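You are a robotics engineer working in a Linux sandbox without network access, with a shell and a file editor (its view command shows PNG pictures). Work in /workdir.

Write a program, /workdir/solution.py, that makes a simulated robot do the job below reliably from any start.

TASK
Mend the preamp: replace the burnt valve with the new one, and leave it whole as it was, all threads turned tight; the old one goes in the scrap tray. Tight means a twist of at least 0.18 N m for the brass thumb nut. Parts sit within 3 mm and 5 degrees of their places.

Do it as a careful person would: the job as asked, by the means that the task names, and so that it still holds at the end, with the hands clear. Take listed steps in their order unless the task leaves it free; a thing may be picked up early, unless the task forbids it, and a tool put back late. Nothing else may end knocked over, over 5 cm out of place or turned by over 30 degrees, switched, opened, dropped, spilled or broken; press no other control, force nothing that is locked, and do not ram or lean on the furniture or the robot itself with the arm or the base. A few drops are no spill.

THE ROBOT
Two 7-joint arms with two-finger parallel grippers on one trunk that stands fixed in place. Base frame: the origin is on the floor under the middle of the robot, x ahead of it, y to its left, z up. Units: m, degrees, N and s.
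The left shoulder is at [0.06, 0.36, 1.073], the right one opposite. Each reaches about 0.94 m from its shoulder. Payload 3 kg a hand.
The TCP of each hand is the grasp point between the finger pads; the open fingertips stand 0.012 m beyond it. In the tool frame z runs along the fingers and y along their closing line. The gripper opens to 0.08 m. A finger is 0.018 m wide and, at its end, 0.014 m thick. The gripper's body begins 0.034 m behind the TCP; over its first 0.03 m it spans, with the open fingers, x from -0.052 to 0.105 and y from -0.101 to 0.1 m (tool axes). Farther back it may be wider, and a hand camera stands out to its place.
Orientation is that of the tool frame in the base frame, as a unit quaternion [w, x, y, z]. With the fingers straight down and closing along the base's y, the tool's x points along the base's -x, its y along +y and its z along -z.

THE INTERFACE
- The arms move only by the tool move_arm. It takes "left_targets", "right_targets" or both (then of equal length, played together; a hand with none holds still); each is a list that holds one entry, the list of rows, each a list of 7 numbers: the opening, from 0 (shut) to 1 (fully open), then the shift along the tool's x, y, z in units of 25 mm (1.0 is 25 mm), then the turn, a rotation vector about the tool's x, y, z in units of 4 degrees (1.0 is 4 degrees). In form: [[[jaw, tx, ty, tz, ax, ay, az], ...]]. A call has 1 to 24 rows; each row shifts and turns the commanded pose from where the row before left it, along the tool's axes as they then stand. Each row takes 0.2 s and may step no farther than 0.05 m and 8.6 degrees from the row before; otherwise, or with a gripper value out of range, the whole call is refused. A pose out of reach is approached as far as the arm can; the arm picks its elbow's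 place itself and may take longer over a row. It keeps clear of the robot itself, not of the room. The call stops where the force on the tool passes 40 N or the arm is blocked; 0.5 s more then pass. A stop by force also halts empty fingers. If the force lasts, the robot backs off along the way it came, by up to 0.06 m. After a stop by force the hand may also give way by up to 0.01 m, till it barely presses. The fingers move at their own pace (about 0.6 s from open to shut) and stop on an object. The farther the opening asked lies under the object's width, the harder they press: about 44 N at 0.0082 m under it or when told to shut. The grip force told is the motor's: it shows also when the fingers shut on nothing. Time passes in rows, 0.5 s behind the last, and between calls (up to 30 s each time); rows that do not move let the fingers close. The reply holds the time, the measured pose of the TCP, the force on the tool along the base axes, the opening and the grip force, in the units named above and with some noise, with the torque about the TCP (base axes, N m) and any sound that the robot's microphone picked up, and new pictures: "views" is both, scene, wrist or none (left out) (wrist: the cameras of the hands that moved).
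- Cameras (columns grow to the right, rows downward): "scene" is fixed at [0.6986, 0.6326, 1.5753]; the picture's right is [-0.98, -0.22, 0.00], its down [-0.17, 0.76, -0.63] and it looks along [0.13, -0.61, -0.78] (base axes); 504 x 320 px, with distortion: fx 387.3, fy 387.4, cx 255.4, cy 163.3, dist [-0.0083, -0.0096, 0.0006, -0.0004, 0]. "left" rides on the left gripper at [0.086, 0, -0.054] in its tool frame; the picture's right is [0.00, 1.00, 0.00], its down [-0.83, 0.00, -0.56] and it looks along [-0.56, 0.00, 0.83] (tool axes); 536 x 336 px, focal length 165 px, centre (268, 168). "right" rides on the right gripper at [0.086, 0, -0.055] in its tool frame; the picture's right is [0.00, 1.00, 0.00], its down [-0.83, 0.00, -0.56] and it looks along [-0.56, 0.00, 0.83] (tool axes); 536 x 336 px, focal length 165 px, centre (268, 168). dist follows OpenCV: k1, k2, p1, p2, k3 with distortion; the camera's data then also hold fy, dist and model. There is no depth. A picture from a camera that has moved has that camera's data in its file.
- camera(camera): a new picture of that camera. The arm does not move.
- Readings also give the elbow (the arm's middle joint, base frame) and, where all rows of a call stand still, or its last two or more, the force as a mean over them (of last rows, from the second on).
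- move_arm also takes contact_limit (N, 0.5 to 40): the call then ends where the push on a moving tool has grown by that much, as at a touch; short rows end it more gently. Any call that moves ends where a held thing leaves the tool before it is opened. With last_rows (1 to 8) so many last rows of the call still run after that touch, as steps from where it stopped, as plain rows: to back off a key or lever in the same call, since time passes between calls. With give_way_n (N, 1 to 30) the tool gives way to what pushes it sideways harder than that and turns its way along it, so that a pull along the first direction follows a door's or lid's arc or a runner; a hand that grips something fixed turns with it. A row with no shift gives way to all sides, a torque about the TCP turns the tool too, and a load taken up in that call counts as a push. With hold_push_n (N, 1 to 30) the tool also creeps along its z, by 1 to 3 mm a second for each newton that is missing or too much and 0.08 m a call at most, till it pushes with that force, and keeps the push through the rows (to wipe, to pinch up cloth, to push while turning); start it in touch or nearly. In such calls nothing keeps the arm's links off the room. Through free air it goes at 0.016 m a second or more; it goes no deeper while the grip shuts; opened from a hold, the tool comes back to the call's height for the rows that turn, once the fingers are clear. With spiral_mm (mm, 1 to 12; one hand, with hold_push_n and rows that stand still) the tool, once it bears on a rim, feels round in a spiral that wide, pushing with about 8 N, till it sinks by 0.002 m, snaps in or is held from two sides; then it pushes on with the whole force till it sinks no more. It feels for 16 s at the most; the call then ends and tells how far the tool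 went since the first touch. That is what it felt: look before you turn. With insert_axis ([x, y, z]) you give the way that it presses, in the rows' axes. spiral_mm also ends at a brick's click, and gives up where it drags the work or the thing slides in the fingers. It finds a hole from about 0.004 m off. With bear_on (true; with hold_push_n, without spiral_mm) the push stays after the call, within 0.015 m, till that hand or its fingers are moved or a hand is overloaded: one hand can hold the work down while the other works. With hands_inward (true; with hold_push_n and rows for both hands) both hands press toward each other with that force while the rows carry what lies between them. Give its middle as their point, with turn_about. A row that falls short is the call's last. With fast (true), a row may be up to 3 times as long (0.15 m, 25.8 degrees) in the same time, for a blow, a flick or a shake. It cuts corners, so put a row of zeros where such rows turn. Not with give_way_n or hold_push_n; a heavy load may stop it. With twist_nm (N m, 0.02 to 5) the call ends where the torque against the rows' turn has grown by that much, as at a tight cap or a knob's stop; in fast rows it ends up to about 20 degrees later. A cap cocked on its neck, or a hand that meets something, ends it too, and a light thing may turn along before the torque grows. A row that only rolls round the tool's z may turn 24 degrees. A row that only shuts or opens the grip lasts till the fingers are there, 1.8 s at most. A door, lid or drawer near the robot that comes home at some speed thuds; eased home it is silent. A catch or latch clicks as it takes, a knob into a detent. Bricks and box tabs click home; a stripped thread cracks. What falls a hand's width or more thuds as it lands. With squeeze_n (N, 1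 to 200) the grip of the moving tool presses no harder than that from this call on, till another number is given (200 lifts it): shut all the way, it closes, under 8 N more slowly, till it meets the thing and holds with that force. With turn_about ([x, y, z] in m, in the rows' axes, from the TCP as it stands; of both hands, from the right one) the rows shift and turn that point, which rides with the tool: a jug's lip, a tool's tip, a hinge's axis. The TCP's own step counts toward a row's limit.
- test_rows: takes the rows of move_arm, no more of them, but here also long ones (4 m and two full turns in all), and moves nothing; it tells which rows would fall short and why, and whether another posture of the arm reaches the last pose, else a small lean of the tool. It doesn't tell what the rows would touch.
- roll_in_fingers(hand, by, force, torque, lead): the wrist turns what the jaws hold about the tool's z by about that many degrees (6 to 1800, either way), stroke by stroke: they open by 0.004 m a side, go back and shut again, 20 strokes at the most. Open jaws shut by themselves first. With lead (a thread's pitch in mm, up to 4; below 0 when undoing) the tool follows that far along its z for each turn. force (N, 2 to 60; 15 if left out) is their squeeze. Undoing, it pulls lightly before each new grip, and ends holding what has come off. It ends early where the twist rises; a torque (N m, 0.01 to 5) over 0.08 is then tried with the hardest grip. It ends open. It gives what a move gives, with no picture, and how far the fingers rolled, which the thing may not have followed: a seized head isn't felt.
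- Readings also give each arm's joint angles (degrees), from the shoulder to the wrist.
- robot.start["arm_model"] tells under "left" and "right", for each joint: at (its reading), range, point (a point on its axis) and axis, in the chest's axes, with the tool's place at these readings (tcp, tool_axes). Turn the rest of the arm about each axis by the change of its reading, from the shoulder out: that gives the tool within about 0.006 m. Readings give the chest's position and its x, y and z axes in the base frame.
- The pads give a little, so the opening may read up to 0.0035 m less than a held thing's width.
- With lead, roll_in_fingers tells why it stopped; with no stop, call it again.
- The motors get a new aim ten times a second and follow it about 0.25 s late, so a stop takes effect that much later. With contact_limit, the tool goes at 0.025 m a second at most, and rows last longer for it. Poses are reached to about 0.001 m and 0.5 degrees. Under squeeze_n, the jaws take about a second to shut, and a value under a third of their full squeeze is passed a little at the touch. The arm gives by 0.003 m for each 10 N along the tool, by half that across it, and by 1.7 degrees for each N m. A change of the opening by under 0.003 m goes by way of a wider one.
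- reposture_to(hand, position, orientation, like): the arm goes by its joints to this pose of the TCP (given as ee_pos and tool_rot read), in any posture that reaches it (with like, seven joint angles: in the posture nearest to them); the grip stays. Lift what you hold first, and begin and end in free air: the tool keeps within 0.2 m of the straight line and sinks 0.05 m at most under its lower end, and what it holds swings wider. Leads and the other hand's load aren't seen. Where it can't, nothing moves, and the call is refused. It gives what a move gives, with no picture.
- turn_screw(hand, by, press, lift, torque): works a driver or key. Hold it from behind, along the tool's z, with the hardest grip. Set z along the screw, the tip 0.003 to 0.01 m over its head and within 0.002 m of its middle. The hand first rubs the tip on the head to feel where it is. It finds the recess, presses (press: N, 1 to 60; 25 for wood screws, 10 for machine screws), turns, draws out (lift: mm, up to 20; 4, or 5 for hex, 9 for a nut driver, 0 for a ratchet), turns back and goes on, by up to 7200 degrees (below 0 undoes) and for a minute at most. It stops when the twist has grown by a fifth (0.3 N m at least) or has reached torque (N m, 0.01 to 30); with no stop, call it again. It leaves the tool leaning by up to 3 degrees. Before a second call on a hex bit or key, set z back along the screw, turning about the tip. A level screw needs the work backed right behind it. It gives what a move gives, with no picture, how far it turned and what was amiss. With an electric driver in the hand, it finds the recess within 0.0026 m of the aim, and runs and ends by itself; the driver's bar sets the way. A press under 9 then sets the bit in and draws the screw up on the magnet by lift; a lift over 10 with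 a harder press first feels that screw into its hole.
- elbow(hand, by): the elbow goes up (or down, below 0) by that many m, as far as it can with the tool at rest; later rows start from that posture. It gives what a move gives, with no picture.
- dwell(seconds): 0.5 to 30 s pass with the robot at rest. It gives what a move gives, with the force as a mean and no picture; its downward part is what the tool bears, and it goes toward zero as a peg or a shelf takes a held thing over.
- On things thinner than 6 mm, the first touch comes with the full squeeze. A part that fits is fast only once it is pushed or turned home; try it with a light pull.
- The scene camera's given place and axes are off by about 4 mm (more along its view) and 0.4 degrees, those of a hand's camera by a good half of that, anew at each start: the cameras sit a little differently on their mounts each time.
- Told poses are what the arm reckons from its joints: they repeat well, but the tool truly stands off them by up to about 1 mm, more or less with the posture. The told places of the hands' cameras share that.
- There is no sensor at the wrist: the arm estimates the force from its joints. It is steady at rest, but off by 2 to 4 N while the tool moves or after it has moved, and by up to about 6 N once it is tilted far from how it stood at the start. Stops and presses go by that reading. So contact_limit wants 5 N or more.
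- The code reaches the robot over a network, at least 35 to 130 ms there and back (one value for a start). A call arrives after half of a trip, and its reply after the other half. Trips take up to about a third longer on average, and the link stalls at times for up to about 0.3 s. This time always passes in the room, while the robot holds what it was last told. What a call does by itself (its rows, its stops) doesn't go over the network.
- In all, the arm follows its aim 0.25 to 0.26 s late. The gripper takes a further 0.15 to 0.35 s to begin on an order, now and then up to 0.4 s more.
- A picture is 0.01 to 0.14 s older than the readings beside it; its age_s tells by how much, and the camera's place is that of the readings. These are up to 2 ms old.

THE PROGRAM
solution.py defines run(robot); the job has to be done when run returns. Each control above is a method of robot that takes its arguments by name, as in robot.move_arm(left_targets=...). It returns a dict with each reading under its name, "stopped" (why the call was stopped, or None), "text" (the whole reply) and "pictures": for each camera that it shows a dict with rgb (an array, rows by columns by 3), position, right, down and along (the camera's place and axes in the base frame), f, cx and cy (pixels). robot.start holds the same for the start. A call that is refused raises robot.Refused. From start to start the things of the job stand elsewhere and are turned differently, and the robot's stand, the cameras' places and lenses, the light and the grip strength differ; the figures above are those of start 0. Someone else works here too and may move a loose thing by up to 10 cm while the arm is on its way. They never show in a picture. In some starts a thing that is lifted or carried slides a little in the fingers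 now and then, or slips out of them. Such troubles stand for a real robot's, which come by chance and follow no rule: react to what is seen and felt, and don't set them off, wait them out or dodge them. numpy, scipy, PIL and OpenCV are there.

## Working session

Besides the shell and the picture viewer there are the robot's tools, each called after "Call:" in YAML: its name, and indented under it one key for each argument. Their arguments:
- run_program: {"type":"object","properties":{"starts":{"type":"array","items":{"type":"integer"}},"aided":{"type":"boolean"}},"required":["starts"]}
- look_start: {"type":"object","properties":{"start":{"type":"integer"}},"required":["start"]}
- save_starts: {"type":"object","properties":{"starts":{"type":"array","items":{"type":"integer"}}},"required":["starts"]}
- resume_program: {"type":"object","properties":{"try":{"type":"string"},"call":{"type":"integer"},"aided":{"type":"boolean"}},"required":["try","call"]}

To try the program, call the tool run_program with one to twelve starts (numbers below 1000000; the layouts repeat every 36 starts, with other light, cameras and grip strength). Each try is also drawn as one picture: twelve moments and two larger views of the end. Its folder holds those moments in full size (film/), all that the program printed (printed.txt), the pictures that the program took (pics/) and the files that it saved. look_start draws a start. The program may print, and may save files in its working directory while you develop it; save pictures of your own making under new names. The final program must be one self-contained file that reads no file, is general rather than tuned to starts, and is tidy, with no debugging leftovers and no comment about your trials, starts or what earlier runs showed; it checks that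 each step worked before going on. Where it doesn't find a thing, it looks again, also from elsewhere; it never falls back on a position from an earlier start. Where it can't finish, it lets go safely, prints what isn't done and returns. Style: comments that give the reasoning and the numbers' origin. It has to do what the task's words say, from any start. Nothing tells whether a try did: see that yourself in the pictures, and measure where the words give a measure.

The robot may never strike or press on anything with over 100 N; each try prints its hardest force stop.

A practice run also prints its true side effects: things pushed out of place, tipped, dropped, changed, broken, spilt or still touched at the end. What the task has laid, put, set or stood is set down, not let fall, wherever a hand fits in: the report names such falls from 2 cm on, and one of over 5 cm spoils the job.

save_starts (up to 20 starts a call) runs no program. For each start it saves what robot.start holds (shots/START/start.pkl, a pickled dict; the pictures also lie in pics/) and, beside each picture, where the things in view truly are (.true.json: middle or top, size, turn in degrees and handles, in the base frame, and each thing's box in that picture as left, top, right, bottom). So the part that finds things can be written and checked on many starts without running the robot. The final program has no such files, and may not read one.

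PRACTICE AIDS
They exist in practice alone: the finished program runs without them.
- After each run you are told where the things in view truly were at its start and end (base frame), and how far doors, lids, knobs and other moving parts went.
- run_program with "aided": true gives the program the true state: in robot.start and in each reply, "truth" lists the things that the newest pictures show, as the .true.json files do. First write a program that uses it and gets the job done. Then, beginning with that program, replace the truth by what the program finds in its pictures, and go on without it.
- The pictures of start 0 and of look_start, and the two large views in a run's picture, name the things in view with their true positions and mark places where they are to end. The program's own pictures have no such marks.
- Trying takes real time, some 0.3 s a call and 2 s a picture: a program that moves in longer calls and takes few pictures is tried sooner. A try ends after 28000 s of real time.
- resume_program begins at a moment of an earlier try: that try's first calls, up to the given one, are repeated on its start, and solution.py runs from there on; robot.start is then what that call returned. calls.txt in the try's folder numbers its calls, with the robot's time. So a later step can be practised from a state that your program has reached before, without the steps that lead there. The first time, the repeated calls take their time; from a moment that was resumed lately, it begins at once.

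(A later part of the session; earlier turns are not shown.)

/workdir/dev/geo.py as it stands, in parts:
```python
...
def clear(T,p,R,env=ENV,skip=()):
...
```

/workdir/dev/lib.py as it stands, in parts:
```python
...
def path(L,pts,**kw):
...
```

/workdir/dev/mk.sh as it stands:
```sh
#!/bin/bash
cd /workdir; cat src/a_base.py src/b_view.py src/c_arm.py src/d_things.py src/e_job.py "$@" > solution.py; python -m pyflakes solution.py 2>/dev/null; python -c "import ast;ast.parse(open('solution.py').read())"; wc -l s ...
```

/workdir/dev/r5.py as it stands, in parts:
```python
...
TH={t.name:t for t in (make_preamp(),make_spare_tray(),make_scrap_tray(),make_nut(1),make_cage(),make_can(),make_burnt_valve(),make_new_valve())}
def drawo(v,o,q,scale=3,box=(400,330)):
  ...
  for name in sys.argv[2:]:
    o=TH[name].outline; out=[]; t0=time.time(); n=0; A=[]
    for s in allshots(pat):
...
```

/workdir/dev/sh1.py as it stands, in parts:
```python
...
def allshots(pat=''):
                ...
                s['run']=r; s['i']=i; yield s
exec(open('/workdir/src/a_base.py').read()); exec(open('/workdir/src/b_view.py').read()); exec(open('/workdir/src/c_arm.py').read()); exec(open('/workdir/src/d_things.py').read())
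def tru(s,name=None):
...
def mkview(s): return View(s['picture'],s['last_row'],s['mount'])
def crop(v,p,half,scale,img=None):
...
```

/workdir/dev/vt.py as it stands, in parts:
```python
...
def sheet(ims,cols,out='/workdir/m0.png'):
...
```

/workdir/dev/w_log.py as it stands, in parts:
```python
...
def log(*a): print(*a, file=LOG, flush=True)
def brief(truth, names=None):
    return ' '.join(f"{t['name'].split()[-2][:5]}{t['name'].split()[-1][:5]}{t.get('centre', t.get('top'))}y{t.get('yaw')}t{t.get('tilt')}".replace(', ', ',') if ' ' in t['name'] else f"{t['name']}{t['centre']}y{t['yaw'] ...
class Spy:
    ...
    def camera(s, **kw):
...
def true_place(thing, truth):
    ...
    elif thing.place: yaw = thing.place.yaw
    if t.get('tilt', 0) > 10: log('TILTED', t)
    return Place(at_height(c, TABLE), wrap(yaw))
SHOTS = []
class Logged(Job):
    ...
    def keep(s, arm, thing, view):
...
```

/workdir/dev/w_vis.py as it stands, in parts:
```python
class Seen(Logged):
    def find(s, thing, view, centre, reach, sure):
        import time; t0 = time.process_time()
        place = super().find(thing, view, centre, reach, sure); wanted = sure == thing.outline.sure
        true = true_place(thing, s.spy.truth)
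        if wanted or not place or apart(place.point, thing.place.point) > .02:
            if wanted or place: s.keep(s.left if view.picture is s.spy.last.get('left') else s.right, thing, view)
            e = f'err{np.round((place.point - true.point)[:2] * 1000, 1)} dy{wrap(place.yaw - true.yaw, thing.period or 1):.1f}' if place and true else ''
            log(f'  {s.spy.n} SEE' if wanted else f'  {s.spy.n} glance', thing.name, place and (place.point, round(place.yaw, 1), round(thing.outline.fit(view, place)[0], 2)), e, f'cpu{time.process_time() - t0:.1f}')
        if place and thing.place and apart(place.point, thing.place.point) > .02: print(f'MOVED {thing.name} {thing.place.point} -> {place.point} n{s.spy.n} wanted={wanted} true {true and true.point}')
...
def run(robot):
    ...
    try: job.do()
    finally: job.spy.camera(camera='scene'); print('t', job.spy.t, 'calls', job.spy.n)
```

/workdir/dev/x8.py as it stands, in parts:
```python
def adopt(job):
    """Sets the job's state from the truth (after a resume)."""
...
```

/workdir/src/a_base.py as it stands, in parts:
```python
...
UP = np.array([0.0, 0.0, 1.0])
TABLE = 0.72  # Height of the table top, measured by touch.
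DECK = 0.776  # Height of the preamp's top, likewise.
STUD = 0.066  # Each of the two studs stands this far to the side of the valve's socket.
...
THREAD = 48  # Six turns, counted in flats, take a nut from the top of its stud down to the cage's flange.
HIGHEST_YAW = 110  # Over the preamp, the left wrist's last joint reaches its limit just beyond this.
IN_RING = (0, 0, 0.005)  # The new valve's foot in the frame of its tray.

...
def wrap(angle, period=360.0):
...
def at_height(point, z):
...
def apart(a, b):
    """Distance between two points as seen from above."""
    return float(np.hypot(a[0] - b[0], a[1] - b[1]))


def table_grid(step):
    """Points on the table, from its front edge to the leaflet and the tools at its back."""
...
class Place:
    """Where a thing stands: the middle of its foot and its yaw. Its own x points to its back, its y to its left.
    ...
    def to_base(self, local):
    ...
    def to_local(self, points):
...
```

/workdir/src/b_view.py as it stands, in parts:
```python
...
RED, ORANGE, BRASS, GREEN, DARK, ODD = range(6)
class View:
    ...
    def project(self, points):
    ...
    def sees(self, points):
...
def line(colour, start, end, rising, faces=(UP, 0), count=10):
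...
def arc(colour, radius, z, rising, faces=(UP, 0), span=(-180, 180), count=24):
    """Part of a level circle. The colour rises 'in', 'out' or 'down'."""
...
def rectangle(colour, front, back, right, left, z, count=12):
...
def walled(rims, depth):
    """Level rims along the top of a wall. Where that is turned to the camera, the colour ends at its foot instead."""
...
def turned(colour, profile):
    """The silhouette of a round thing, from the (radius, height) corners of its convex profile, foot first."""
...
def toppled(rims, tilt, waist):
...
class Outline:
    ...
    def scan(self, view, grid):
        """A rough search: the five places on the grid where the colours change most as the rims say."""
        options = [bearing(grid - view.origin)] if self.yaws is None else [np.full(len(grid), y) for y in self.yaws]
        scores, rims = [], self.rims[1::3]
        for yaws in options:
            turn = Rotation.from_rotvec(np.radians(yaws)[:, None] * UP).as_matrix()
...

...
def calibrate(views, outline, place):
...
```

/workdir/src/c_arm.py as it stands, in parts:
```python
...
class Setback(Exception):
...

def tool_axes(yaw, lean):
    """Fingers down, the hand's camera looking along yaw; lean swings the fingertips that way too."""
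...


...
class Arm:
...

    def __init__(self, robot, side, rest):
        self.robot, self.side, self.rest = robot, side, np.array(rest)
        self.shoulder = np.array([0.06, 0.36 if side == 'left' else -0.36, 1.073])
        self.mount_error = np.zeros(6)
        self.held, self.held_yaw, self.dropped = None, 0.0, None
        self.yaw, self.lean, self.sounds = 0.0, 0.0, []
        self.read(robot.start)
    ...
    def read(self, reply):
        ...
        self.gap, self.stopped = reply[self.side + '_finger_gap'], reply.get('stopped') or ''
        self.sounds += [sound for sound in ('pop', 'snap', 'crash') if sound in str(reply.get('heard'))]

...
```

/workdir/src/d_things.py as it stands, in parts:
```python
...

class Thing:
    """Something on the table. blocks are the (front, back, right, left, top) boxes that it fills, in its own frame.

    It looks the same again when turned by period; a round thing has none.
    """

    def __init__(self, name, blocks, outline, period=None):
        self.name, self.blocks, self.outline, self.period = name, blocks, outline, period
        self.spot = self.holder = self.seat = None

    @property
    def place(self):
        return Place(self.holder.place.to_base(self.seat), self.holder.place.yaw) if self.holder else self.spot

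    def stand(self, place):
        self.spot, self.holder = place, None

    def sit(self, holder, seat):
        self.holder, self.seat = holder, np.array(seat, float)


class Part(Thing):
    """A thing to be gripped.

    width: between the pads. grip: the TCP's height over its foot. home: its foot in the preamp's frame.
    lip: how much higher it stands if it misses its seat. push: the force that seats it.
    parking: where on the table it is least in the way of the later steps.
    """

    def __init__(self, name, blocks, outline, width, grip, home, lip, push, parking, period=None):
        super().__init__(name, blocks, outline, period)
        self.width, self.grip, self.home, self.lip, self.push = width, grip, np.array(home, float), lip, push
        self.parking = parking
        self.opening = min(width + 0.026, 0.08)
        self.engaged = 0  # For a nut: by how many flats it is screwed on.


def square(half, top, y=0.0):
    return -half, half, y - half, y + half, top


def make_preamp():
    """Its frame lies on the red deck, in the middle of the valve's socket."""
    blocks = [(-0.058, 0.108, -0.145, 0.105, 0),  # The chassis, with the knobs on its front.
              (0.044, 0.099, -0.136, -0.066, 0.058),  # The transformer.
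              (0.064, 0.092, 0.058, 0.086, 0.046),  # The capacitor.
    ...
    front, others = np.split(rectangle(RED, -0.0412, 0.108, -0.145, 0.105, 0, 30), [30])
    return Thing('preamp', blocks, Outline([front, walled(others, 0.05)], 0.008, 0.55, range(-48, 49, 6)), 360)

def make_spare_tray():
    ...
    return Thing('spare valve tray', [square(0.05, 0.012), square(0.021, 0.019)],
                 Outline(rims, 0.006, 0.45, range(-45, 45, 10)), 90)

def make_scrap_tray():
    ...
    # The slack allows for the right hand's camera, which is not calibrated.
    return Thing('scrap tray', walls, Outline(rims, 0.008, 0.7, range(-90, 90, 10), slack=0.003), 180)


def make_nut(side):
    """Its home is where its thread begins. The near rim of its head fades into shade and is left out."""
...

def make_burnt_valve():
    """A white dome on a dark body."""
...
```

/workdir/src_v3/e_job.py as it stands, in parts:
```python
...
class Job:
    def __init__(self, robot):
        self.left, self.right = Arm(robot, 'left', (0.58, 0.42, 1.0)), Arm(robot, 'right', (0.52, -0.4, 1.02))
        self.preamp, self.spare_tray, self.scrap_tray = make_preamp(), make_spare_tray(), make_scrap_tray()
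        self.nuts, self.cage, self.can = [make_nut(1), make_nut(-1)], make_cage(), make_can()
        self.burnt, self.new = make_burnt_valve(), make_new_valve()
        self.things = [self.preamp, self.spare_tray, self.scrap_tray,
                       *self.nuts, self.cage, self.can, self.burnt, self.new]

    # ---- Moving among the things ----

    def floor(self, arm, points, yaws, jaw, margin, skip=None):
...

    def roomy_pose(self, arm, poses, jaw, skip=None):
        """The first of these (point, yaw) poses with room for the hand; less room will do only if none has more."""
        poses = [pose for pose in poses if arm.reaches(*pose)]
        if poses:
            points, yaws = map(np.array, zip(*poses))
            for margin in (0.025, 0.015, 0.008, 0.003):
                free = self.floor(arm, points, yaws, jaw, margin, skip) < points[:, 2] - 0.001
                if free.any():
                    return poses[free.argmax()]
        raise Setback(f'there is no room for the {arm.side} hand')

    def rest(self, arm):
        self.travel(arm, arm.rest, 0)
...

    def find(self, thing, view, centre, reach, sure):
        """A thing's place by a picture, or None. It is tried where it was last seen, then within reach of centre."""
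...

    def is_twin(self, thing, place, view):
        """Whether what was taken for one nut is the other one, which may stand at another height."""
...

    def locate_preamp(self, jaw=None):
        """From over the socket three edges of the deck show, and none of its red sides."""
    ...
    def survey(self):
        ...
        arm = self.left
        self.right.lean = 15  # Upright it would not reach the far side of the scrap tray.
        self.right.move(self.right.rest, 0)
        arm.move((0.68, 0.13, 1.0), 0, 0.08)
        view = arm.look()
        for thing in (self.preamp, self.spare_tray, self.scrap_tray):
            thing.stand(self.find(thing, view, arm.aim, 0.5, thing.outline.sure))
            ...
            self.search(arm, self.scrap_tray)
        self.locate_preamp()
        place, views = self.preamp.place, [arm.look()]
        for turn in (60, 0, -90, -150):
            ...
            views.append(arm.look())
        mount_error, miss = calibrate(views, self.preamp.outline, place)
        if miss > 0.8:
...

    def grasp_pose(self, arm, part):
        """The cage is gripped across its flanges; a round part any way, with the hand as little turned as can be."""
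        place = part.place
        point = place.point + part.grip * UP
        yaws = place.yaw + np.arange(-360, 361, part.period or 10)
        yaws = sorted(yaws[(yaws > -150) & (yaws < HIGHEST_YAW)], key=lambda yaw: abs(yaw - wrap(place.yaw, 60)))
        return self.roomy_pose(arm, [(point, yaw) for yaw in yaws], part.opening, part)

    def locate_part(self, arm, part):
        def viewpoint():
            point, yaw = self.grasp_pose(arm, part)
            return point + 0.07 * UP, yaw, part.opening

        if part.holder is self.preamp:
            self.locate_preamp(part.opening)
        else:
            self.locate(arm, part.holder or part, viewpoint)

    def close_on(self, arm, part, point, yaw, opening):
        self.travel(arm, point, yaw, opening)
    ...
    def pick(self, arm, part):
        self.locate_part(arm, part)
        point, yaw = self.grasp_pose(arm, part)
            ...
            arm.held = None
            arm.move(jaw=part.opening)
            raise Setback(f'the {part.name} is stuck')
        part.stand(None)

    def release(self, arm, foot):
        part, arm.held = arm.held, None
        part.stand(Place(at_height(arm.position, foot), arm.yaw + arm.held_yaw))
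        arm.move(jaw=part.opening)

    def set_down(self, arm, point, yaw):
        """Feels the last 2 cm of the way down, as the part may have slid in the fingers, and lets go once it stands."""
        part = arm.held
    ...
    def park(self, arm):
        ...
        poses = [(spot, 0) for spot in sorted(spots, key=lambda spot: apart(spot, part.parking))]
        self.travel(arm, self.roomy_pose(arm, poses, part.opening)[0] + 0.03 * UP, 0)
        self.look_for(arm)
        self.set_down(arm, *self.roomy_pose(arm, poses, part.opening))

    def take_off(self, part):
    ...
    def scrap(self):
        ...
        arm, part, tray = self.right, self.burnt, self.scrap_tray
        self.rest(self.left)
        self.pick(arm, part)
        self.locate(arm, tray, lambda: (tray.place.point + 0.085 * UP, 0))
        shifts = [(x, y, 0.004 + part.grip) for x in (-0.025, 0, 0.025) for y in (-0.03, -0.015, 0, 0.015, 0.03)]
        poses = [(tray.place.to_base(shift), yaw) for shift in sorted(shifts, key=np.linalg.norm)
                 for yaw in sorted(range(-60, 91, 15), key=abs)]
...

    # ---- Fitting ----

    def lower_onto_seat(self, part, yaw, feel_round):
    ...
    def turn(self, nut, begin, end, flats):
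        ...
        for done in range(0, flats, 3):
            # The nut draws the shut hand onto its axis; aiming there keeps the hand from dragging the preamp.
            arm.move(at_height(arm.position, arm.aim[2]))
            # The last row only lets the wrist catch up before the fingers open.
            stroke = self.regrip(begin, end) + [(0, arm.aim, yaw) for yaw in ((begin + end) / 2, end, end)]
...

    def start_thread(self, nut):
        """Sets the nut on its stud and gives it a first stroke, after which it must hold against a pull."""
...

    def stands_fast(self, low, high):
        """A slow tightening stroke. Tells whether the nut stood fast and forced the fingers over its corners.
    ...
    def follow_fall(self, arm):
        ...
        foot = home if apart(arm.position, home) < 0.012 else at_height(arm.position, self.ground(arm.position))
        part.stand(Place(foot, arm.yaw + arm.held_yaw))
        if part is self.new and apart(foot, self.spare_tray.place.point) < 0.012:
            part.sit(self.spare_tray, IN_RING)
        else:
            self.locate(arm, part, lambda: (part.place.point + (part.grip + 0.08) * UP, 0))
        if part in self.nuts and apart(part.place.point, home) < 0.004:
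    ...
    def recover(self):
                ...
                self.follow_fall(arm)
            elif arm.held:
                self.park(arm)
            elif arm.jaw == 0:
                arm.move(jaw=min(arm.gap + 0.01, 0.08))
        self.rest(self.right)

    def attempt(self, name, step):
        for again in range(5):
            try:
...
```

```bash
cd /workdir; python - <<'E'
p='src/d_things.py'; s=open(p).read()
a=s.index('class Thing:'); b=s.index('def square(')
s=s[:a]+'''class Thing:
    """Something on the table. blocks are the (front, back, right, left, top) boxes that it fills, in its own frame.

    It has an outline for each way in which it can rest, the upright one first. Upright, it looks the same again
    when turned by period; a round thing has none.
    """

    def __init__(self, name, blocks, outlines, period=None):
        self.name, self.upright_blocks, self.outlines, self.period = name, blocks, outlines, period
        self.spot = self.holder = self.seat = None

    @property
    def place(self):
        return Place(self.holder.place.to_base(self.seat), self.holder.place.yaw) if self.holder else self.spot

    @property
    def blocks(self):
        return self.upright_blocks

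    def stand(self, place):
        self.spot, self.holder = place, None

    def sit(self, holder, seat):
        self.holder, self.seat = holder, np.array(seat, float)


class Part(Thing):
    """A thing to be gripped.

    width: between the pads. waist: how far over its foot the TCP takes it. home: its foot in the preamp's frame.
    lip: how much higher it stands if it misses its seat. push: the force that seats it.
    parking: where on the table it is least in the way of the later steps.
    """

    def __init__(self, name, blocks, outlines, width, waist, home, lip, push, parking, period=None):
        super().__init__(name, blocks, outlines, period)
        self.width, self.waist, self.home, self.lip, self.push = width, waist, np.array(home, float), lip, push
        self.parking = parking
        self.opening = min(width + 0.026, 0.08)
        self.tilt = 0  # Kept also while it is in the hand.
        self.engaged = 0  # For a nut: by how many flats it is screwed on.

    @property
    def blocks(self):
        if not self.tilt:
            return self.upright_blocks
        return [(min(front, self.waist - top), self.waist, right, left, self.width / 2 + back)
                for front, back, right, left, top in self.upright_blocks]

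    @property
    def grip(self):
        """The TCP's height over the ground: at most 2 cm down a fallen part, and with the fingertips clear."""
        return max(self.width - 0.02 if self.tilt else self.waist, 0.018)

    def stand(self, place):
        super().stand(place)
        self.tilt = place.tilt if place else self.tilt


def fallen(rims, waist, tilts=(90,), step=0.004, sure=0.65):
    """The outlines of a part that has toppled."""
    return [Outline([toppled(rims, tilt, waist)], step, sure, range(0, 360, 20) if tilt % 180 else None, tilt=tilt)
            for tilt in tilts]


'''+s[b:]
s=s.replace('''    blocks = [(-0.058, 0.108, -0.145, 0.105, 0),  # The chassis, with the knobs on its front.
''','''    blocks = [(-0.042, 0.108, -0.145, 0.105, 0),  # The chassis.
              (-0.06, -0.042, -0.115, 0, -0.017),  # The knobs.
''')
s=s.replace("Outline([front, walled(others, 0.05)], 0.008, 0.55, range(-48, 49, 6))","[Outline([front, walled(others, 0.05)], 0.008, 0.55, range(-48, 49, 6))]")
s=s.replace("Outline(rims, 0.006, 0.45, range(-45, 45, 10))","[Outline(rims, 0.006, 0.45, range(-45, 45, 10))]")
s=s.replace("Outline(rims, 0.008, 0.7, range(-90, 90, 10), slack=0.003)","[Outline(rims, 0.008, 0.65, range(-90, 90, 10), slack=0.003)]")
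s=s[:s.index('def make_nut(')]+'''def make_stud():
    """A bright pin that stands out of the cage's black flange."""
    pin = turned(DARK, [(0.0022, 0.002), (0.0022, 0.012)])
    pin[:, 3] *= -1
    return Thing('stud', [], [Outline([pin], 0.001, 0.6)])


def make_nut(side):
    """A head on a thin collar; fallen, it leans on both, stands on its rim or lies on its head.

    Its home is where its thread begins.
    """
    rims = [turned(BRASS, [(0.007, 0), (0.0131, 0.0075), (0.0131, 0.016)]),
            arc(DARK, 0.0028, 0.016, 'in', count=16), arc(DARK, 0.0028, 0, 'in', (-UP, 0), count=16)]
    outlines = [Outline(rims, 0.003, 0.75), *fallen(rims, 0.012, (50, 90, 180))]
    return Part('brass thumb nut', [square(0.013, 0.016)], outlines, width=0.024, waist=0.012,
                home=(0, side * STUD, 0.009), lip=0.004, push=5, parking=(0.62, 0.15 + side * 0.15))


def make_cage():
    """A black box with a flange on each side."""
    rims = [walled(rectangle(DARK, -0.027, 0.027, -0.027, 0.027, 0.07, 8), 0.068)]
    for side in (1, -1):
        rims += [walled(line(DARK, (x, side * 0.04, 0.002), (x, side * 0.082, 0.002), (-np.sign(x), 0, 0)), 0.002)
                 for x in (-0.014, 0.014)]
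        rims += [line(DARK, (-0.014, side * 0.082, 0.002), (0.014, side * 0.082, 0.002), (0, -side, 0), count=6)]
    corners = [line(DARK, (0.027 * x, 0.027 * y, 0), (0.027 * x, 0.027 * y, 0.07), (-x, -y, 0), ((x, 0, 0), (0, y, 0)))
               for x in (1, -1) for y in (1, -1)]
    outlines = [Outline(rims, 0.005, 0.6, range(-90, 90, 6)), *fallen(rims + corners, 0.044, step=0.006)]
    return Part('valve cage', [square(0.027, 0.07), (-0.014, 0.014, -0.082, 0.082, 0.003)], outlines, width=0.054,
                waist=0.044, home=(0, 0, 0), lip=0.013, push=6, parking=(0.62, 0.15), period=180)


def make_can():
    """Upright, its side mirrors the table, so it is known by its bright top and the hole in that."""
    hole, bore = arc(DARK, 0.0055, 0.0588, 'in'), arc(DARK, 0.014, 0, 'in', (-UP, 0))
    outlines = [Outline([hole, arc(DARK, 0.015, 0.0588, 'out')], 0.003, 0.6),
                *fallen([turned(ODD, [(0.0165, 0), (0.0165, 0.058)]), hole, bore], 0.029)]
    return Part('valve shield can', [square(0.017, 0.058)], outlines, width=0.033, waist=0.029,
                home=(0, 0, 0.002), lip=0.011, push=8, parking=(0.68, 0.39))


def make_valve(name, rims):
    glass = turned(ODD, [(0.0105, 0), (0.0105, 0.041), (0.008, 0.047), (0.003, 0.05)])
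    return Part(name, [square(0.011, 0.05)], [Outline(rims, 0.003, 0.62), *fallen([glass], 0.029)], width=0.021,
                waist=0.029, home=(0, 0, 0.002), lip=0.011, push=13, parking=(0.62, -0.09))


'''+s[s.index('def make_burnt_valve('):]
open(p,'w').write(s)

p='src/c_arm.py'; s=open(p).read()
s=s.replace('''    def __init__(self, robot, side, rest):
        self.robot, self.side, self.rest = robot, side, np.array(rest)
''','''    def __init__(self, robot, side, rest, usual_lean):
        self.robot, self.side, self.rest, self.usual_lean = robot, side, np.array(rest), usual_lean
''').replace("self.yaw, self.lean, self.sounds = 0.0, 0.0, []","self.yaw, self.lean, self.sounds = 0.0, usual_lean, []").replace("('pop', 'snap', 'crash')","('pop', 'snap')")
open(p,'w').write(s)

p='src/e_job.py'; s=open(p).read()
def sub(a,b,new):
    global s
    i=s.index(a); j=s.index(b,i); s=s[:i]+new+s[j:]
def rep(a,b):
    global s
    assert s.count(a)==1,(s.count(a),a); s=s.replace(a,b)
rep('''        self.left, self.right = Arm(robot, 'left', (0.58, 0.42, 1.0)), Arm(robot, 'right', (0.52, -0.4, 1.02))
''','''        self.left = Arm(robot, 'left', (0.58, 0.42, 1.0), 0)
        self.right = Arm(robot, 'right', (0.52, -0.4, 1.02), 15)  # Upright it would not reach all of the scrap tray.
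''')
rep("        self.right.lean = 15  # Upright it would not reach the far side of the scrap tray.\n","")
sub("    def roomy_pose(","    def rest(",'''    def roomy_pose(self, arm, poses, jaw, skip=None):
        """The first of these (point, yaw) poses with room for the hand, or None; less room will do if need be."""
        poses = [pose for pose in poses if arm.reaches(*pose)]
        for margin in (0.025, 0.015, 0.008, 0.003) if poses else ():
            points, yaws = map(np.array, zip(*poses))
            free = self.floor(arm, points, yaws, jaw, margin, skip) < points[:, 2] - 0.001
            if free.any():
                return poses[free.argmax()]
        return None

''')
sub("    def find(","    def is_twin(",'''    def find(self, thing, view, grid, wanted=True):
        """A thing's place by a picture, or None.

        One that stood upright is first tried where it was. Else it is sought on the grid, in any way that it may rest.
        For a thing that is only noticed in passing, that search takes more proof.
        """
        def best_of(tries, least):
            fits = [(*outline.fit(view, guess), max(outline.sure, least)) for outline, guess in tries]
            fits = [fit for fit in fits if fit[0] >= fit[2] and not self.is_twin(thing, fit[1], view)]
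            return max(fits, key=lambda fit: fit[0])[1] if fits else None

        last = thing.place
        upright = last is None or last.tilt == 0
        outlines = thing.outlines[:1] if upright else thing.outlines
        tries = [(outline, last) for outline in outlines if last]
        place = best_of(tries, 0) if upright or not wanted else None
        if place is None:
            for outline in outlines:
                spots = self.spots(thing, outline.step, *grid)
                tries += [(outline, guess) for guess in outline.scan(view, spots[view.sees(spots)])]
            place = best_of(tries, 0 if wanted else 0.8)
        if place and last and not place.tilt % 180:
            # Of the yaws that look alike, it has most likely kept the one nearest to what it had.
            place.yaw = last.yaw + (wrap(place.yaw - last.yaw, thing.period) if thing.period else 0)
        return place

''')
open(p,'w').write(s)
E
```

```text
(no output)
```

```bash
cd /workdir; cat > dev/ed.py <<'E'
class F:
    def __init__(s,p): s.p='/workdir/src/'+p; s.s=open(s.p).read()
    def sub(s,a,b,new):
        assert s.s.count(a)==1,(s.s.count(a),a); i=s.s.index(a); j=s.s.index(b,i+1) if b else len(s.s); s.s=s.s[:i]+new+s.s[j:]
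    def rep(s,a,b):
        assert s.s.count(a)==1,(s.s.count(a),a); s.s=s.s.replace(a,b)
    def __enter__(s): return s
    def __exit__(s,e,*a):
        if not e: open(s.p,'w').write(s.s)
E
python - <<'E'
import sys; sys.path.insert(0,'dev')
from ed import F
with F('b_view.py') as f:
    f.rep('''        """A rough search: the five places on the grid where the colours change most as the rims say."""
''','''        """A rough search: the five places on the grid where the colours change most as the rims say."""
        if not len(grid):
            return []
''')
with F('a_base.py') as f:
    f.rep('''IN_RING =''','''RIGHTING = (25, -52)  # The leans at which first the camera, then the housing of a hand all but touch the table.
IN_RING =''')
with F('e_job.py') as f:
    f.sub("    def find(","    def locate_preamp(",'''    def find(self, thing, view, centre, reach, in_passing=False):
        """A thing's place by a picture, or None.

        One that stood upright is first tried where it was. Else it is sought within reach of centre, and if it
        may have fallen, in all its ways of resting. Only plain proof moves a thing that is seen in passing.
        """
        def best_of(tries, least):
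            fits = [(*outline.fit(view, guess), max(outline.sure, least)) for outline, guess in tries]
            fits = [fit for fit in fits if fit[0] >= fit[2] and not self.is_twin(thing, fit[1], view)]
            return max(fits, key=lambda fit: fit[0])[1] if fits else None

        last = thing.place
        upright = last is None or last.tilt == 0
        outlines = thing.outlines[:1] if upright else thing.outlines
        tries = [(outline, last) for outline in outlines if last]
        place = best_of(tries, 0) if upright else None
        if place is None:
            for outline in outlines:
                grid = table_grid(outline.step)
                grid = grid[(apart(grid, centre) < reach) & (apart(grid, last.point) < 0.11 if in_passing else True)]
                grid[:, 2] = DECK if thing is self.preamp else TABLE if thing in self.trays else self.ground(grid)
                tries += [(outline, guess) for guess in outline.scan(view, grid[view.sees(grid)])]
            place = best_of(tries, 0.8 if in_passing else 0)
        if place and last and not place.tilt % 180:
            # Of the yaws that look alike, it has most likely kept the one nearest to what it had.
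            place.yaw = last.yaw + (wrap(place.yaw - last.yaw, thing.period) if thing.period else 0)
        return place

    def is_twin(self, thing, place, view):
        """Whether what was taken for a nut or a valve is the other one, which may stand at another height."""
        twins = [twin for pair in (self.nuts, (self.burnt, self.new)) if thing in pair for twin in pair
                 if twin is not thing and twin.place]
        pixel = view.project(place.point + 0.012 * UP)
        return any(apart(view.project(twin.place.point + twin.waist * UP), pixel) < 12 for twin in twins)

    def look_for(self, arm, wanted=None):
        """Takes a picture and notes where wanted stands, and any loose thing in view that has been moved.

        Tells whether wanted was seen.
        """
        view = arm.look()
        reach = 1.2 * (view.origin[2] - TABLE)  # Farther out the view is too flat.
        for thing in self.things:
            if thing is not wanted and not thing.holder and thing.spot and thing.spot.tilt == 0:
                # A passing glance is less exact than a close look, so a small shift is not believed.
                place = self.find(thing, view, arm.aim, reach, in_passing=True)
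                if place and apart(place.point, thing.spot.point) > 0.02:
                    thing.stand(place)
        place = wanted and self.find(wanted, view, arm.aim, reach)
        if place:
            wanted.stand(place)
        return place is not None

    def search(self, arm, thing):
        """Goes from lookout to lookout, the nearest to a thing's last place first; yields when it seems in sight.

        A second round, with the hand turned, looks behind things and allows for its having been knocked over.
        """
        last = thing.place
        lookouts = [np.array([x, y, 0.91]) for x in (0.61, 0.73, 0.85) for y in np.arange(-0.35, 0.66, 0.125)]
        lookouts.sort(key=lambda point: apart(point, last.point if last else arm.aim))
        for yaw in (0, -120):
            for point in (point for point in lookouts if arm.reaches(point, yaw)):
                self.travel(arm, point, yaw)
                if self.look_for(arm, thing):
                    yield
                    thing.stand(last)
            last = last and Place(last.point, last.yaw, None)
            thing.stand(last)
        raise Setback(f'the {thing.name} was not found')

    def locate(self, arm, thing, viewpoint):
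        """Looks at a thing from close by until it stands as it was last seen. If it is not there, a search goes on."""
        search = self.search(arm, thing)
        for _ in range(10):
            before = thing.place
            self.travel(arm, *viewpoint())
            if not self.look_for(arm, thing):
                thing.stand(before)
                next(search)
            elif apart(before.point, thing.place.point) < 0.006 and abs(wrap(before.yaw - thing.place.yaw)) < 20 \\
                    and before.tilt == thing.place.tilt:
                return
        raise Setback(f'the {thing.name} does not keep its place')

''')
    f.rep("                thing.stand(before)\n                next(search)","                next(search)")
    f.rep('''        self.preamp, self.spare_tray, self.scrap_tray = make_preamp(), make_spare_tray(), make_scrap_tray()
''','''        self.preamp = make_preamp()
        self.trays = self.spare_tray, self.scrap_tray = make_spare_tray(), make_scrap_tray()
''')
    f.sub("        self.things = [self.preamp","\n    # ---- Moving among","        self.things = [self.preamp, *self.trays, *self.nuts, self.cage, self.can, self.burnt, self.new]\n")
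    f.sub("        for thing in (self.preamp, self.spare_tray, self.scrap_tray):","        self.locate_preamp()\n        place, views",'''        for thing in (self.preamp, *self.trays):
            thing.stand(self.find(thing, view, arm.aim, 0.5))
        for thing in (self.preamp, *self.trays):
            if not thing.place:
                next(self.search(arm, thing))
        for part in (*self.nuts, self.cage, self.can, self.burnt):
            part.sit(self.preamp, part.home)
        for nut in self.nuts:
            nut.engaged = THREAD
        self.new.sit(self.spare_tray, IN_RING)
''')
    f.rep("calibrate(views, self.preamp.outline, place)","calibrate(views, self.preamp.outlines[0], place)")
    f.sub("    def grasp_pose(","    def close_on(",'''    def grasp_pose(self, arm, part):
        """The cage is gripped across its flanges and a lying part across its axis; the hand turns as little as can be."""
        place = part.place
        yaws = place.yaw + np.arange(-360, 361, 180 if part.period or part.tilt in (50, 90) else 10)
        yaws = sorted(yaws[(yaws > -150) & (yaws < HIGHEST_YAW)], key=lambda yaw: abs(yaw - wrap(place.yaw, 60)))
        return self.roomy_pose(arm, [(place.point + part.grip * UP, yaw) for yaw in yaws], part.opening, part)

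    def locate_part(self, arm, part):
        """Looks from over the grasp, where nothing is in the camera's way."""
        def viewpoint():
            point, yaw = self.grasp_pose(arm, part) or (part.place.point + part.grip * UP, 0)
            return point + 0.07 * UP, yaw, part.opening

        if part.holder is self.preamp:
            self.locate_preamp(part.opening)
        else:
            self.locate(arm, part.holder or part, viewpoint)

''')
    f.rep('''        point, yaw = self.grasp_pose(arm, part)
        self.close_on(arm, part, point, yaw, part.opening)
''','''        if not self.grasp_pose(arm, part):
            arm.lean = 20  # That gets the fingers to the foot of a wall.
        point, yaw = needed(self.grasp_pose(arm, part))
        self.close_on(arm, part, point, yaw, part.opening)
''')
    f.sub("    def release(","    def set_down(",'''    def release(self, arm, foot):
        part, arm.held = arm.held, None
        part.stand(Place(at_height(arm.position, foot), arm.yaw + arm.held_yaw, part.tilt))
        arm.move(jaw=part.opening)
        arm.lean = arm.usual_lean

''')
    f.rep("self.travel(arm, self.roomy_pose(arm, poses, part.opening)[0] + 0.03 * UP, 0)","self.travel(arm, needed(self.roomy_pose(arm, poses, part.opening))[0] + 0.03 * UP, 0)")
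    f.rep('''        self.look_for(arm)
        self.set_down(arm, *self.roomy_pose(arm, poses, part.opening))''','''        self.look_for(arm)
        self.set_down(arm, *needed(self.roomy_pose(arm, poses, part.opening)))''')
    f.rep('''        self.rest(self.left)
        self.pick(arm, part)
''','''        self.rest(self.left)
        if (np.abs(tray.place.to_local(part.place.point)[:2]) < (0.04, 0.055)).all():
            return  # It has slipped from the fingers into the tray.
        self.pick(arm, part)
''')
    f.rep('''        self.set_down(arm, *self.roomy_pose(arm, poses, part.opening))
        part.sit(tray''','''        self.set_down(arm, *needed(self.roomy_pose(arm, poses, part.opening)))
        part.sit(tray''')
    f.rep('''    # ---- Fitting ----
''','''    def raise_up(self, part):
        """Turns the fallen part in the hand toward upright, on the free left end of the table.

        It is laid down there, gripped anew with the hand leaning one way and put back with the hand leaning the other.
        That turns it by up to 77 degrees, and from the last 13 it settles on its foot by itself.
        """
        arm, (most, least) = self.left, RIGHTING
        others = np.array([thing.place.point for thing in self.things if thing.place])
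        point = max((np.array([x, 0.56, TABLE + part.grip]) for x in (0.66, 0.72, 0.78)),
                    key=lambda point: min(apart(others, point).min(), 0.16))
        self.set_down(arm, point, 90 if abs(wrap(arm.held_yaw)) < 90 else -90)
        self.travel(arm, point + 0.04 * UP, 90)
        arm.lean = min(least + part.tilt, most)
        arm.move()
        part.stand(Place(part.place.point, 90, None))
        if not arm.approach(point):
            arm.move(jaw=0)
            arm.move(point + 0.025 * UP, step=0.005)
            arm.lean = least
            arm.move()
            arm.touch_down(TABLE + 0.012)
            arm.move(jaw=part.opening)
        arm.move(point + 0.07 * UP, step=0.01)
        arm.lean = 0

    def fetch(self, part):
        """Takes up a part so that it is upright and straight in the hand."""
        arm = self.left
        for _ in range(6):
            self.pick(arm, part)
            if part.tilt:
                self.raise_up(part)
            elif arm.lean:
                self.park(arm)
            else:
                return
        raise Setback(f'the {part.name} does not stand up')

    # ---- Fitting ----
''')
    f.rep('''        self.pick(arm, part)
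        for attempt in range(2):''','''        self.fetch(part)
        for attempt in range(2):''')
    f.rep('''            # The nut draws the shut hand onto its axis; aiming there keeps the hand from dragging the preamp.
            arm.move(at_height(arm.position, arm.aim[2]))
''','')
    f.sub("    def start_thread(","    def stands_fast(",'''    def aim_at_stud(self, nut):
        """Brings the held nut over its stud and corrects the preamp's place by a look at that.

        A look from over the socket would take the nut above the cage, from where it could fall out of reach.
        """
        arm, stud = self.left, make_stud()
        stud.stand(Place(at_height(self.preamp.place.to_base(nut.home), DECK)))
        self.travel(arm, stud.place.point + 0.057 * UP, self.window(nut)[1])
        place = self.find(stud, arm.look(), stud.place.point, 0.008)
        if not place:
            raise Setback('a stud is not where it was')
        self.preamp.place.point += place.point - stud.place.point

    def start_thread(self, nut):
        """Sets the nut on its stud and gives it a first stroke, after which it must hold against a pull."""
        self.locate_preamp()
        self.fetch(nut)
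        low, high = self.window(nut)
        for attempt in range(3):
            self.aim_at_stud(nut)
            if self.lower_onto_seat(nut, high, attempt > 0) < 0.5 * nut.lip + 0.002 * attempt:
                self.left.move(yaw=low, turn=6)
                if not self.lifts_off(nut):
                    nut.engaged = 1
                    return self.left.move(jaw=0.036)
        raise Setback('a nut does not take its thread')

''')
    f.rep("part.stand(Place(foot, arm.yaw + arm.held_yaw))\n        if part is self.new","part.stand(Place(foot, arm.yaw + arm.held_yaw, None))\n        if part is self.new")
    f.rep('''        arm.move(jaw=part.opening)
        home =''','''        arm.move(jaw=part.opening)
        arm.lean = arm.usual_lean
        home =''')
    f.rep("self.locate(arm, part, lambda: (part.place.point + (part.grip + 0.08) * UP, 0))","self.locate_part(arm, part)")
    f.rep('''            elif arm.held:
                self.park(arm)
            elif arm.jaw == 0:
                arm.move(jaw=min(arm.gap + 0.01, 0.08))
''','''            elif arm.held:
                part = arm.held
                self.park(arm)
                part.place.tilt = None  # Perhaps it was not upright after all.
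            elif arm.jaw == 0:
                arm.move(jaw=min(arm.gap + 0.01, 0.08))
            arm.lean = arm.usual_lean
''')
with F('d_things.py') as f:
    f.rep('''    def stand(self, place):
        super().stand(place)
        self.tilt = place.tilt if place else self.tilt
''','''    def stand(self, place):
        super().stand(place)
        self.tilt = place.tilt if place else self.tilt

    def sit(self, holder, seat):
        super().sit(holder, seat)
        self.tilt = 0
''')
with F('a_base.py') as f:
    f.rep('''    """Distance between two points as seen from above."""
    return float(np.hypot(a[0] - b[0], a[1] - b[1]))''','''    """Distance between points as seen from above."""
    return np.linalg.norm(np.subtract(a, b)[..., :2], axis=-1)''')
with F('c_arm.py') as f:
    f.rep('''def tool_axes(''','''def needed(pose):
    if pose is None:
        raise Setback('there is no room for the hand')
    return pose


def tool_axes(''')
E
python - <<'E'
p='/workdir/dev/w_vis.py'; s=open(p).read()
s=s.replace("def find(s, thing, view, centre, reach, sure):","def find(s, thing, view, centre, reach, in_passing=False):").replace("super().find(thing, view, centre, reach, sure); wanted = sure == thing.outline.sure","super().find(thing, view, centre, reach, in_passing); wanted = not in_passing; CPU[wanted] += time.process_time() - t0")
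s=s.replace("if wanted or not place or apart(","if wanted or place and apart(").replace("round(thing.outline.fit(view, place)[0], 2))","float(round([o for o in thing.outlines if o.tilt == place.tilt][0].fit(view, place)[0], 2)))").replace("round(place.yaw, 1),","round(place.yaw, 1), place.tilt,")
s=s.replace("class Seen(Logged):","CPU = [0, 0]\nclass Seen(Logged):").replace("'calls', job.spy.n)","'calls', job.spy.n, 'cpu', np.round(CPU))")
s=s.replace("true = true_place(thing, s.spy.truth)","true = true_place(thing, s.spy.truth)\n        if thing.name == 'stud' and (P := true_place(s.preamp, s.spy.truth)): true = Place(P.to_base((0, np.sign(P.to_local(thing.place.point)[1]) * STUD, 0)))")
open(p,'w').write(s)
p='/workdir/dev/w_log.py'; s=open(p).read()
s=s.replace("if 'knob' not in t['name']","if 'knob' not in t['name'] and 'plug' not in t['name']").replace("    if t.get('tilt', 0) > 10: log('TILTED', t)\n","")
open(p,'w').write(s)
p='/workdir/dev/r5.py'; s=open(p).read()
s=s.replace("TH[name].outline;","TH[name].outlines[0];"); open(p,'w').write(s)
E
dev/mk.sh dev/w_log.py dev/w_vis.py; cat dev/fake.py | head -40; awk 'length>120' src/*.py
```

```text
1197 solution.py
# kinematic stand-in: catches coding errors and refused rows without the simulator
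import sys,pickle,os; sys.path.insert(0,'/workdir/dev')
import numpy as np
from scipy.spatial.transform import Rotation as Rot
src=open('/workdir/solution.py').read(); os.makedirs('/tmp/fk',exist_ok=True); os.chdir('/tmp/fk'); exec(src)
from vt import truth0
class Fake:
    class Refused(Exception): pass
    def __init__(s,k):
        s.start=pickle.load(open(f'/workdir/shots/{k}/start.pkl','rb')); s.st=dict(s.start); s.T=truth0(k); s.t=0
    def move_arm(s,**kw):
        k='left_' if 'left_targets' in kw else 'right_'; w,x,y,z=s.st[k+'tool_rot']; R=Rot.from_quat([x,y,z,w]).as_matrix(); p=np.array(s.st[k+'ee_pos'])
        rows=kw[k+'targets'][0]; assert 1<=len(rows)<=24
        for r in rows:
            r=np.array(r); assert 0<=r[0]<=1 and np.linalg.norm(r[1:4])<=2
            assert np.linalg.norm(r[4:])*4<=8.6 or (np.abs(r[1:6]).max()<1e-6 and abs(r[6])<=6),r
            p=p+R@r[1:4]*.025; R=R@Rot.from_rotvec(np.radians(r[4:]*4)).as_matrix()
        x,y,z,w=Rot.from_matrix(R).as_quat(); s.t+=len(rows)*.2+.6
        stop=None
        if kw.get('contact_limit')==5 and rows[0][3]>0: stop="x"; p=p+[0,0,0.008]
        if kw.get('contact_limit')==6 and s.hold or 'twist_nm' in kw: stop='y'
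        s.st.update({k+'ee_pos':p.tolist(),k+'tool_rot':[w,x,y,z],k+'finger_gap':r[0]*.08 or J.w,'t':s.t,'stopped':stop,'heard':'snap'}); return dict(s.st)
    def camera(s,camera): return dict(truth=[])
class F(Logged):
    def attempt(s,name,step):
        s.step=name; s.w=.054 if 'cage' in name else .033 if 'can' in name else .023; print(name,round(s.spy.t)); return super().attempt(name,step)
    def find(s,thing,view,c,r,sure):
        return thing.place or true_place(thing,[t for t in s.spy.r.T.values() if 'name' in t]) or Place((.81,.33,TABLE))
    def lifts_off(s,nut):
        s.spy.r.hold=s.step.startswith('screw'); return super().lifts_off(nut)
class V:
    def __init__(s,a): s.origin=a.position+.054*UP
Arm.look=lambda s:V(s)
calibrate=lambda v,r,p:(np.zeros(6),0)
J=F(Fake(int(sys.argv[1]))); J.do()
    rims = [edge[(edge[:, 1, 0] > -0.049) | (abs(edge[:, 1, 1]) > 0.04)]]  # A white label covers the middle of its front.
        """The cage is gripped across its flanges and a lying part across its axis; the hand turns as little as can be."""
```

```bash
cd /workdir; python - <<'E'
import sys; sys.path.insert(0,'dev')
from ed import F
with F('e_job.py') as f:
    f.sub('''        twins = [twin''','''    def look_for(''','''        def pixel(place):
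            return view.project(place.point + (0.012 if place.tilt else thing.waist) * UP)

        return any(apart(pixel(twin.place), pixel(place)) < 12 for pair in (self.nuts, (self.burnt, self.new))
                   if thing in pair for twin in pair if twin is not thing and twin.place)

''')
    f.rep("The cage is gripped across its flanges and a lying part across its axis; the hand turns as little as can be.","The cage is gripped across its flanges, a lying part across its axis; the hand turns as little as can be.")
with F('d_things.py') as f:
    f.rep('''    rims = [edge[(edge[:, 1, 0] > -0.049) | (abs(edge[:, 1, 1]) > 0.04)]]  # A white label covers the middle of its front.
''','''    x, y, _ = edge[:, 1].T
    rims = [edge[(x > -0.049) | (abs(y) > 0.04)]]  # A white label covers the middle of its front.
''')
E
sed -n '1,/^W = /p' dev/x8.py | sed '$d' > dev/x_adopt.py
cat > dev/x9.py <<'E'
W = np.array([.66, .56, TABLE])
def run(robot):
    job = Seen(robot); a = job.left
    adopt(job)
    def truth(part):
        job.spy.camera(camera='scene'); T = job.spy.truth; a.look()
        t = min([t for t in job.spy.truth + T if t['name'] == part.name], key=lambda t: apart(t['centre'], a.aim))
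        print('   ', part.name, t['centre'], 'yaw', t['yaw'], 'tilt', t['tilt'], 'n', job.spy.n); return t
    def views(part):
        p = at_height(truth(part)['centre'], TABLE)
        a.move(at_height(a.aim, .86))
        for d, yaw in (((0, 0, .1), 90), ((0, 0, .1), 30), ((0, 0, .1), -30), ((0, 0, .1), -90), ((.04, 0, .11), 0), ((.0, -.06, .19), 0)):
            a.move(p + d, yaw); job.keep(a, part, a.look())
        return p
    def topple(part, lean0, lean1):
        job.pick(a, part); point = W + part.grip * UP; job.set_down(a, point, 90 if part is not job.cage else 90 - a.held_yaw)
        a.move(point + .05 * UP); a.move(yaw=90); a.lean = lean0; a.move(); t = a.approach(point); a.move(jaw=0); g = a.gap
        a.move(point + .02 * UP, step=.005); a.lean = lean1; a.move()
        a.touch_down(TABLE + .012); z = a.position[2]; a.move(jaw=part.opening); a.move(at_height(a.aim, .82), step=.01); a.lean = 0; a.move()
        print('topple', part.name, 'touched', t, 'gap', g, 'released at', round(z - TABLE, 4))
    job.take_off(job.can)
    for part, l0, l1 in TESTS(job):
        topple(part, l0, l1); p = views(part)
        part.stand(Place(p, 0, None))
        if part is job.new: part.parking = (.62, -.15)
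        try:
            job.fetch(part); truth(part); job.park(a); truth(part)
        except Setback as e:
            print('SETBACK', e); truth(part); return
TESTS = lambda j: [(j.nuts[0], -50, 25), (j.can, -50, 25), (j.cage, -50, 25), (j.burnt, -50, 25), (j.new, -50, 25)]
E
dev/mk.sh dev/w_log.py dev/w_vis.py dev/x_adopt.py dev/x9.py
```

```text
1244 solution.py
```

Call:
resume_program:
  try: "029_start39"
  call: 127
  aided: true

```text
start 39: the program crashed; ended at 463 s after 29 calls; force stops 0; side effects: valve shield is still touched; picture: runs/035_start39/film.png
truly, at the start (base frame, m): preamp middle [0.791, 0.095, 0.777], turned -111.0 degrees; valve cage middle [0.767, 0.126, 0.811], turned -111.0 degrees; new valve middle [0.805, 0.347, 0.75], turned -104.0 degrees; valve shield can middle [0.767, 0.126, 0.807], turned -111.0 degrees; brass thumb nut middle [0.79, 0.188, 0.787], turned -111.0 degrees; brass thumb nut middle [0.743, 0.065, 0.787], turned -111.0 degrees; scrap tray top [0.822, -0.145, 0.724], turned -91.0 degrees; preamp gain knob middle [0.717, 0.132, 0.747], turned to 47.0 degrees (shut 0.0, open 300.0); spare valve tray middle [0.805, 0.347, 0.729], turned -104.0 degrees; preamp bass knob middle [0.701, 0.09, 0.747], turned to 65.0 degrees (shut 0.0, open 300.0); preamp level knob middle [0.685, 0.048, 0.747], turned to 83.0 degrees (shut 0.0, open 300.0); scrap tray middle [0.822, -0.145, 0.734], turned -91.0 degrees
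truly, at the end (base frame, m): preamp middle [0.792, 0.096, 0.777], turned -111.0 degrees; valve cage middle [0.62, 0.125, 0.755], turned -90.0 degrees; new valve middle [0.805, 0.347, 0.75], turned -104.0 degrees; valve shield can middle [0.669, 0.449, 0.77], turned -90.0 degrees; brass thumb nut middle [0.618, 0.275, 0.728], turned 23.0 degrees; brass thumb nut middle [0.621, 0.375, 0.728], turned -159.0 degrees; burnt valve middle [0.619, -0.075, 0.745], turned -90.0 degrees; scrap tray top [0.822, -0.145, 0.724], turned -91.0 degrees; spare valve tray middle [0.805, 0.347, 0.729], turned -104.0 degrees; preamp gain knob middle [0.718, 0.132, 0.747], turned to 47.0 degrees (shut 0.0, open 300.0); preamp bass knob middle [0.701, 0.09, 0.747], turned to 65.0 degrees (shut 0.0, open 300.0); orange t-shirt middle [1.048, 0.572, 0.755], its own corners (two of the hem, then the upper outer ends) [[1.053, 0.652, 0.722], [1.071, 0.576, 0.721], [0.95, 0.555, 0.721], [1.121, 0.632, 0.723]], the middle of its top edge [0.996, 0.48, 0.722], 17% lying open; preamp level knob middle [0.685, 0.048, 0.747], turned to 83.0 degrees (shut 0.0, open 300.0)
truly, parts that move: preamp gain knob turns from 0 (shut) to 300 (open) degrees: 47 at the start, 47 to 47 on the way, 47 at the end; preamp bass knob turns from 0 (shut) to 300 (open) degrees: 65 at the start, 65 to 65 on the way, 65 at the end; preamp level knob turns from 0 (shut) to 300 (open) degrees: 83 at the start, 83 to 83 on the way, 83 at the end
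Traceback (most recent call last):
  File "solution.py", line 1235, in run
    job.take_off(job.can)
    ~~~~~~~~~~~~^^^^^^^^^
  File "solution.py", line 857, in take_off
    self.park(self.left)
    ~~~~~~~~~^^^^^^^^^^^
  File "solution.py", line 850, in park
    poses = [(spot, 0) for spot in sorted(spots, key=lambda spot: apart(spot, part.parking))]
                                   ~~~~~~^^^^^^^^^^^^^^^^^^^^^^^^^^^^^^^^^^^^^^^^^^^^^^^^^^^
  File "solution.py", line 850, in <lambda>
    poses = [(spot, 0) for spot in sorted(spots, key=lambda spot: apart(spot, part.parking))]
                                                                  ~~~~~^^^^^^^^^^^^^^^^^^^^
  File "solution.py", line 49, in apart
    return np.linalg.norm(np.subtract(a, b)[..., :2], axis=-1)
                          ~~~~~~~~~~~^^^^^^
ValueError: operands could not be broadcast together with shapes (3,) (2,)
```

```bash
cd /workdir; sed -i 's/return np.linalg.norm(np.subtract(a, b)\[..., :2\], axis=-1)/return np.linalg.norm(np.asarray(a)[..., :2] - np.asarray(b)[..., :2], axis=-1)/' src/a_base.py; dev/mk.sh dev/w_log.py dev/w_vis.py dev/x_adopt.py dev/x9.py
```

```text
1244 solution.py
```

Call:
resume_program:
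  try: "029_start39"
  call: 127
  aided: true

```text
start 39: the program ran to its end; ended at 944 s after 245 calls; force stops 0; side effects: none; picture: runs/036_start39/film.png
truly, at the start (base frame, m): preamp middle [0.791, 0.095, 0.777], turned -111.0 degrees; valve cage middle [0.767, 0.126, 0.811], turned -111.0 degrees; new valve middle [0.805, 0.347, 0.75], turned -104.0 degrees; valve shield can middle [0.767, 0.126, 0.807], turned -111.0 degrees; brass thumb nut middle [0.79, 0.188, 0.787], turned -111.0 degrees; brass thumb nut middle [0.743, 0.065, 0.787], turned -111.0 degrees; scrap tray top [0.822, -0.145, 0.724], turned -91.0 degrees; preamp gain knob middle [0.717, 0.132, 0.747], turned to 47.0 degrees (shut 0.0, open 300.0); spare valve tray middle [0.805, 0.347, 0.729], turned -104.0 degrees; preamp bass knob middle [0.701, 0.09, 0.747], turned to 65.0 degrees (shut 0.0, open 300.0); preamp level knob middle [0.685, 0.048, 0.747], turned to 83.0 degrees (shut 0.0, open 300.0); scrap tray middle [0.822, -0.145, 0.734], turned -91.0 degrees
truly, at the end (base frame, m): preamp middle [0.792, 0.096, 0.777], turned -111.0 degrees; valve cage middle [0.62, 0.125, 0.755], turned -90.0 degrees; new valve middle [0.805, 0.347, 0.75], turned -104.0 degrees; valve shield can middle [0.66, 0.563, 0.737], turned 0.0 degrees; burnt valve middle [0.619, -0.075, 0.745], turned -90.0 degrees; scrap tray top [0.822, -0.145, 0.724], turned -91.0 degrees; preamp level knob middle [0.685, 0.048, 0.747], turned to 83.0 degrees (shut 0.0, open 300.0); preamp bass knob middle [0.701, 0.09, 0.747], turned to 65.0 degrees (shut 0.0, open 300.0); scrap tray middle [0.822, -0.145, 0.734], turned -91.0 degrees; preamp gain knob middle [0.718, 0.132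, 0.747], turned to 47.0 degrees (shut 0.0, open 300.0)
truly, parts that move: preamp gain knob turns from 0 (shut) to 300 (open) degrees: 47 at the start, 47 to 47 on the way, 47 at the end; preamp bass knob turns from 0 (shut) to 300 (open) degrees: 65 at the start, 65 to 65 on the way, 65 at the end; preamp level knob turns from 0 (shut) to 300 (open) degrees: 83 at the start, 83 to 83 on the way, 83 at the end
topple brass thumb nut touched False gap 0.0234 released at 0.0173
    brass thumb nut [0.66, 0.566, 0.732] yaw 0.0 tilt 90 n 69
    brass thumb nut [0.661, 0.556, 0.748] yaw -66.0 tilt 0 n 124
    brass thumb nut [0.62, 0.375, 0.728] yaw -36.0 tilt 0 n 133
topple valve shield can touched False gap 0.0323 released at 0.0244
    valve shield can [0.66, 0.563, 0.737] yaw 0.0 tilt 90 n 161
MOVED valve shield can [0.66  0.563 0.72 ] -> [0.7129 0.1282 0.72  ] n194 wanted=True true [0.66  0.563 0.72 ]
SETBACK the valve shield can was not found
    valve shield can [0.66, 0.563, 0.737] yaw 0.0 tilt 90 n 245
```

```bash
cd /workdir; cat > dev/r14.py <<'E'
import sys; sys.path.insert(0,'/workdir/dev')
from r5 import *
pat,name,col=sys.argv[1:4]; col=eval(col); o=TH[name].outlines[1]; A=[];B=[]; last=None
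for s in allshots(pat):
    t=[t for t in s['truth'] if t['name']==name and t['tilt']>80]
    if not t or s['name']!=name or s['n']==last or apart(t[0]['centre'],s['tcp'])>.08 or len(A)>=7: continue
    last=s['n']; v=mkview(s); c=at_height(t[0]['centre'],TABLE)
    g=table_grid(o.step); g=g[v.sees(g)&(apart(g,c)<.05)]; sc,q=max([o.fit(v,q) for q in o.scan(v,g)],key=lambda f:f[0])
    print(s['n'],round(sc,2),((q.point-c)*1000).round(0),wrap(q.yaw).round())
    im=drawo(v,o,q,2,(180,220)); A.append(im)
    u=v.project(q.point+.015*UP); m=(np.clip(v.maps[col],0,1)*255).astype(np.uint8)
    B.append(np.array(Image.fromarray(m).crop((int(u[0])-45,int(u[1])-55,int(u[0])+45,int(u[1])+55)).resize((180,220)).convert('RGB'))[::-1,::-1])
sheet(A+B,len(A))
E
python dev/r14.py 036 'valve shield can' ODD
```

```text
Traceback (most recent call last):
  File "/workdir/dev/r14.py", line 9, in <module>
    print(s['n'],round(sc,2),((q.point-c)*1000).round(0),wrap(q.yaw).round())
                                                         ^^^^^^^^^^^^^^^^^
AttributeError: 'float' object has no attribute 'round'
```

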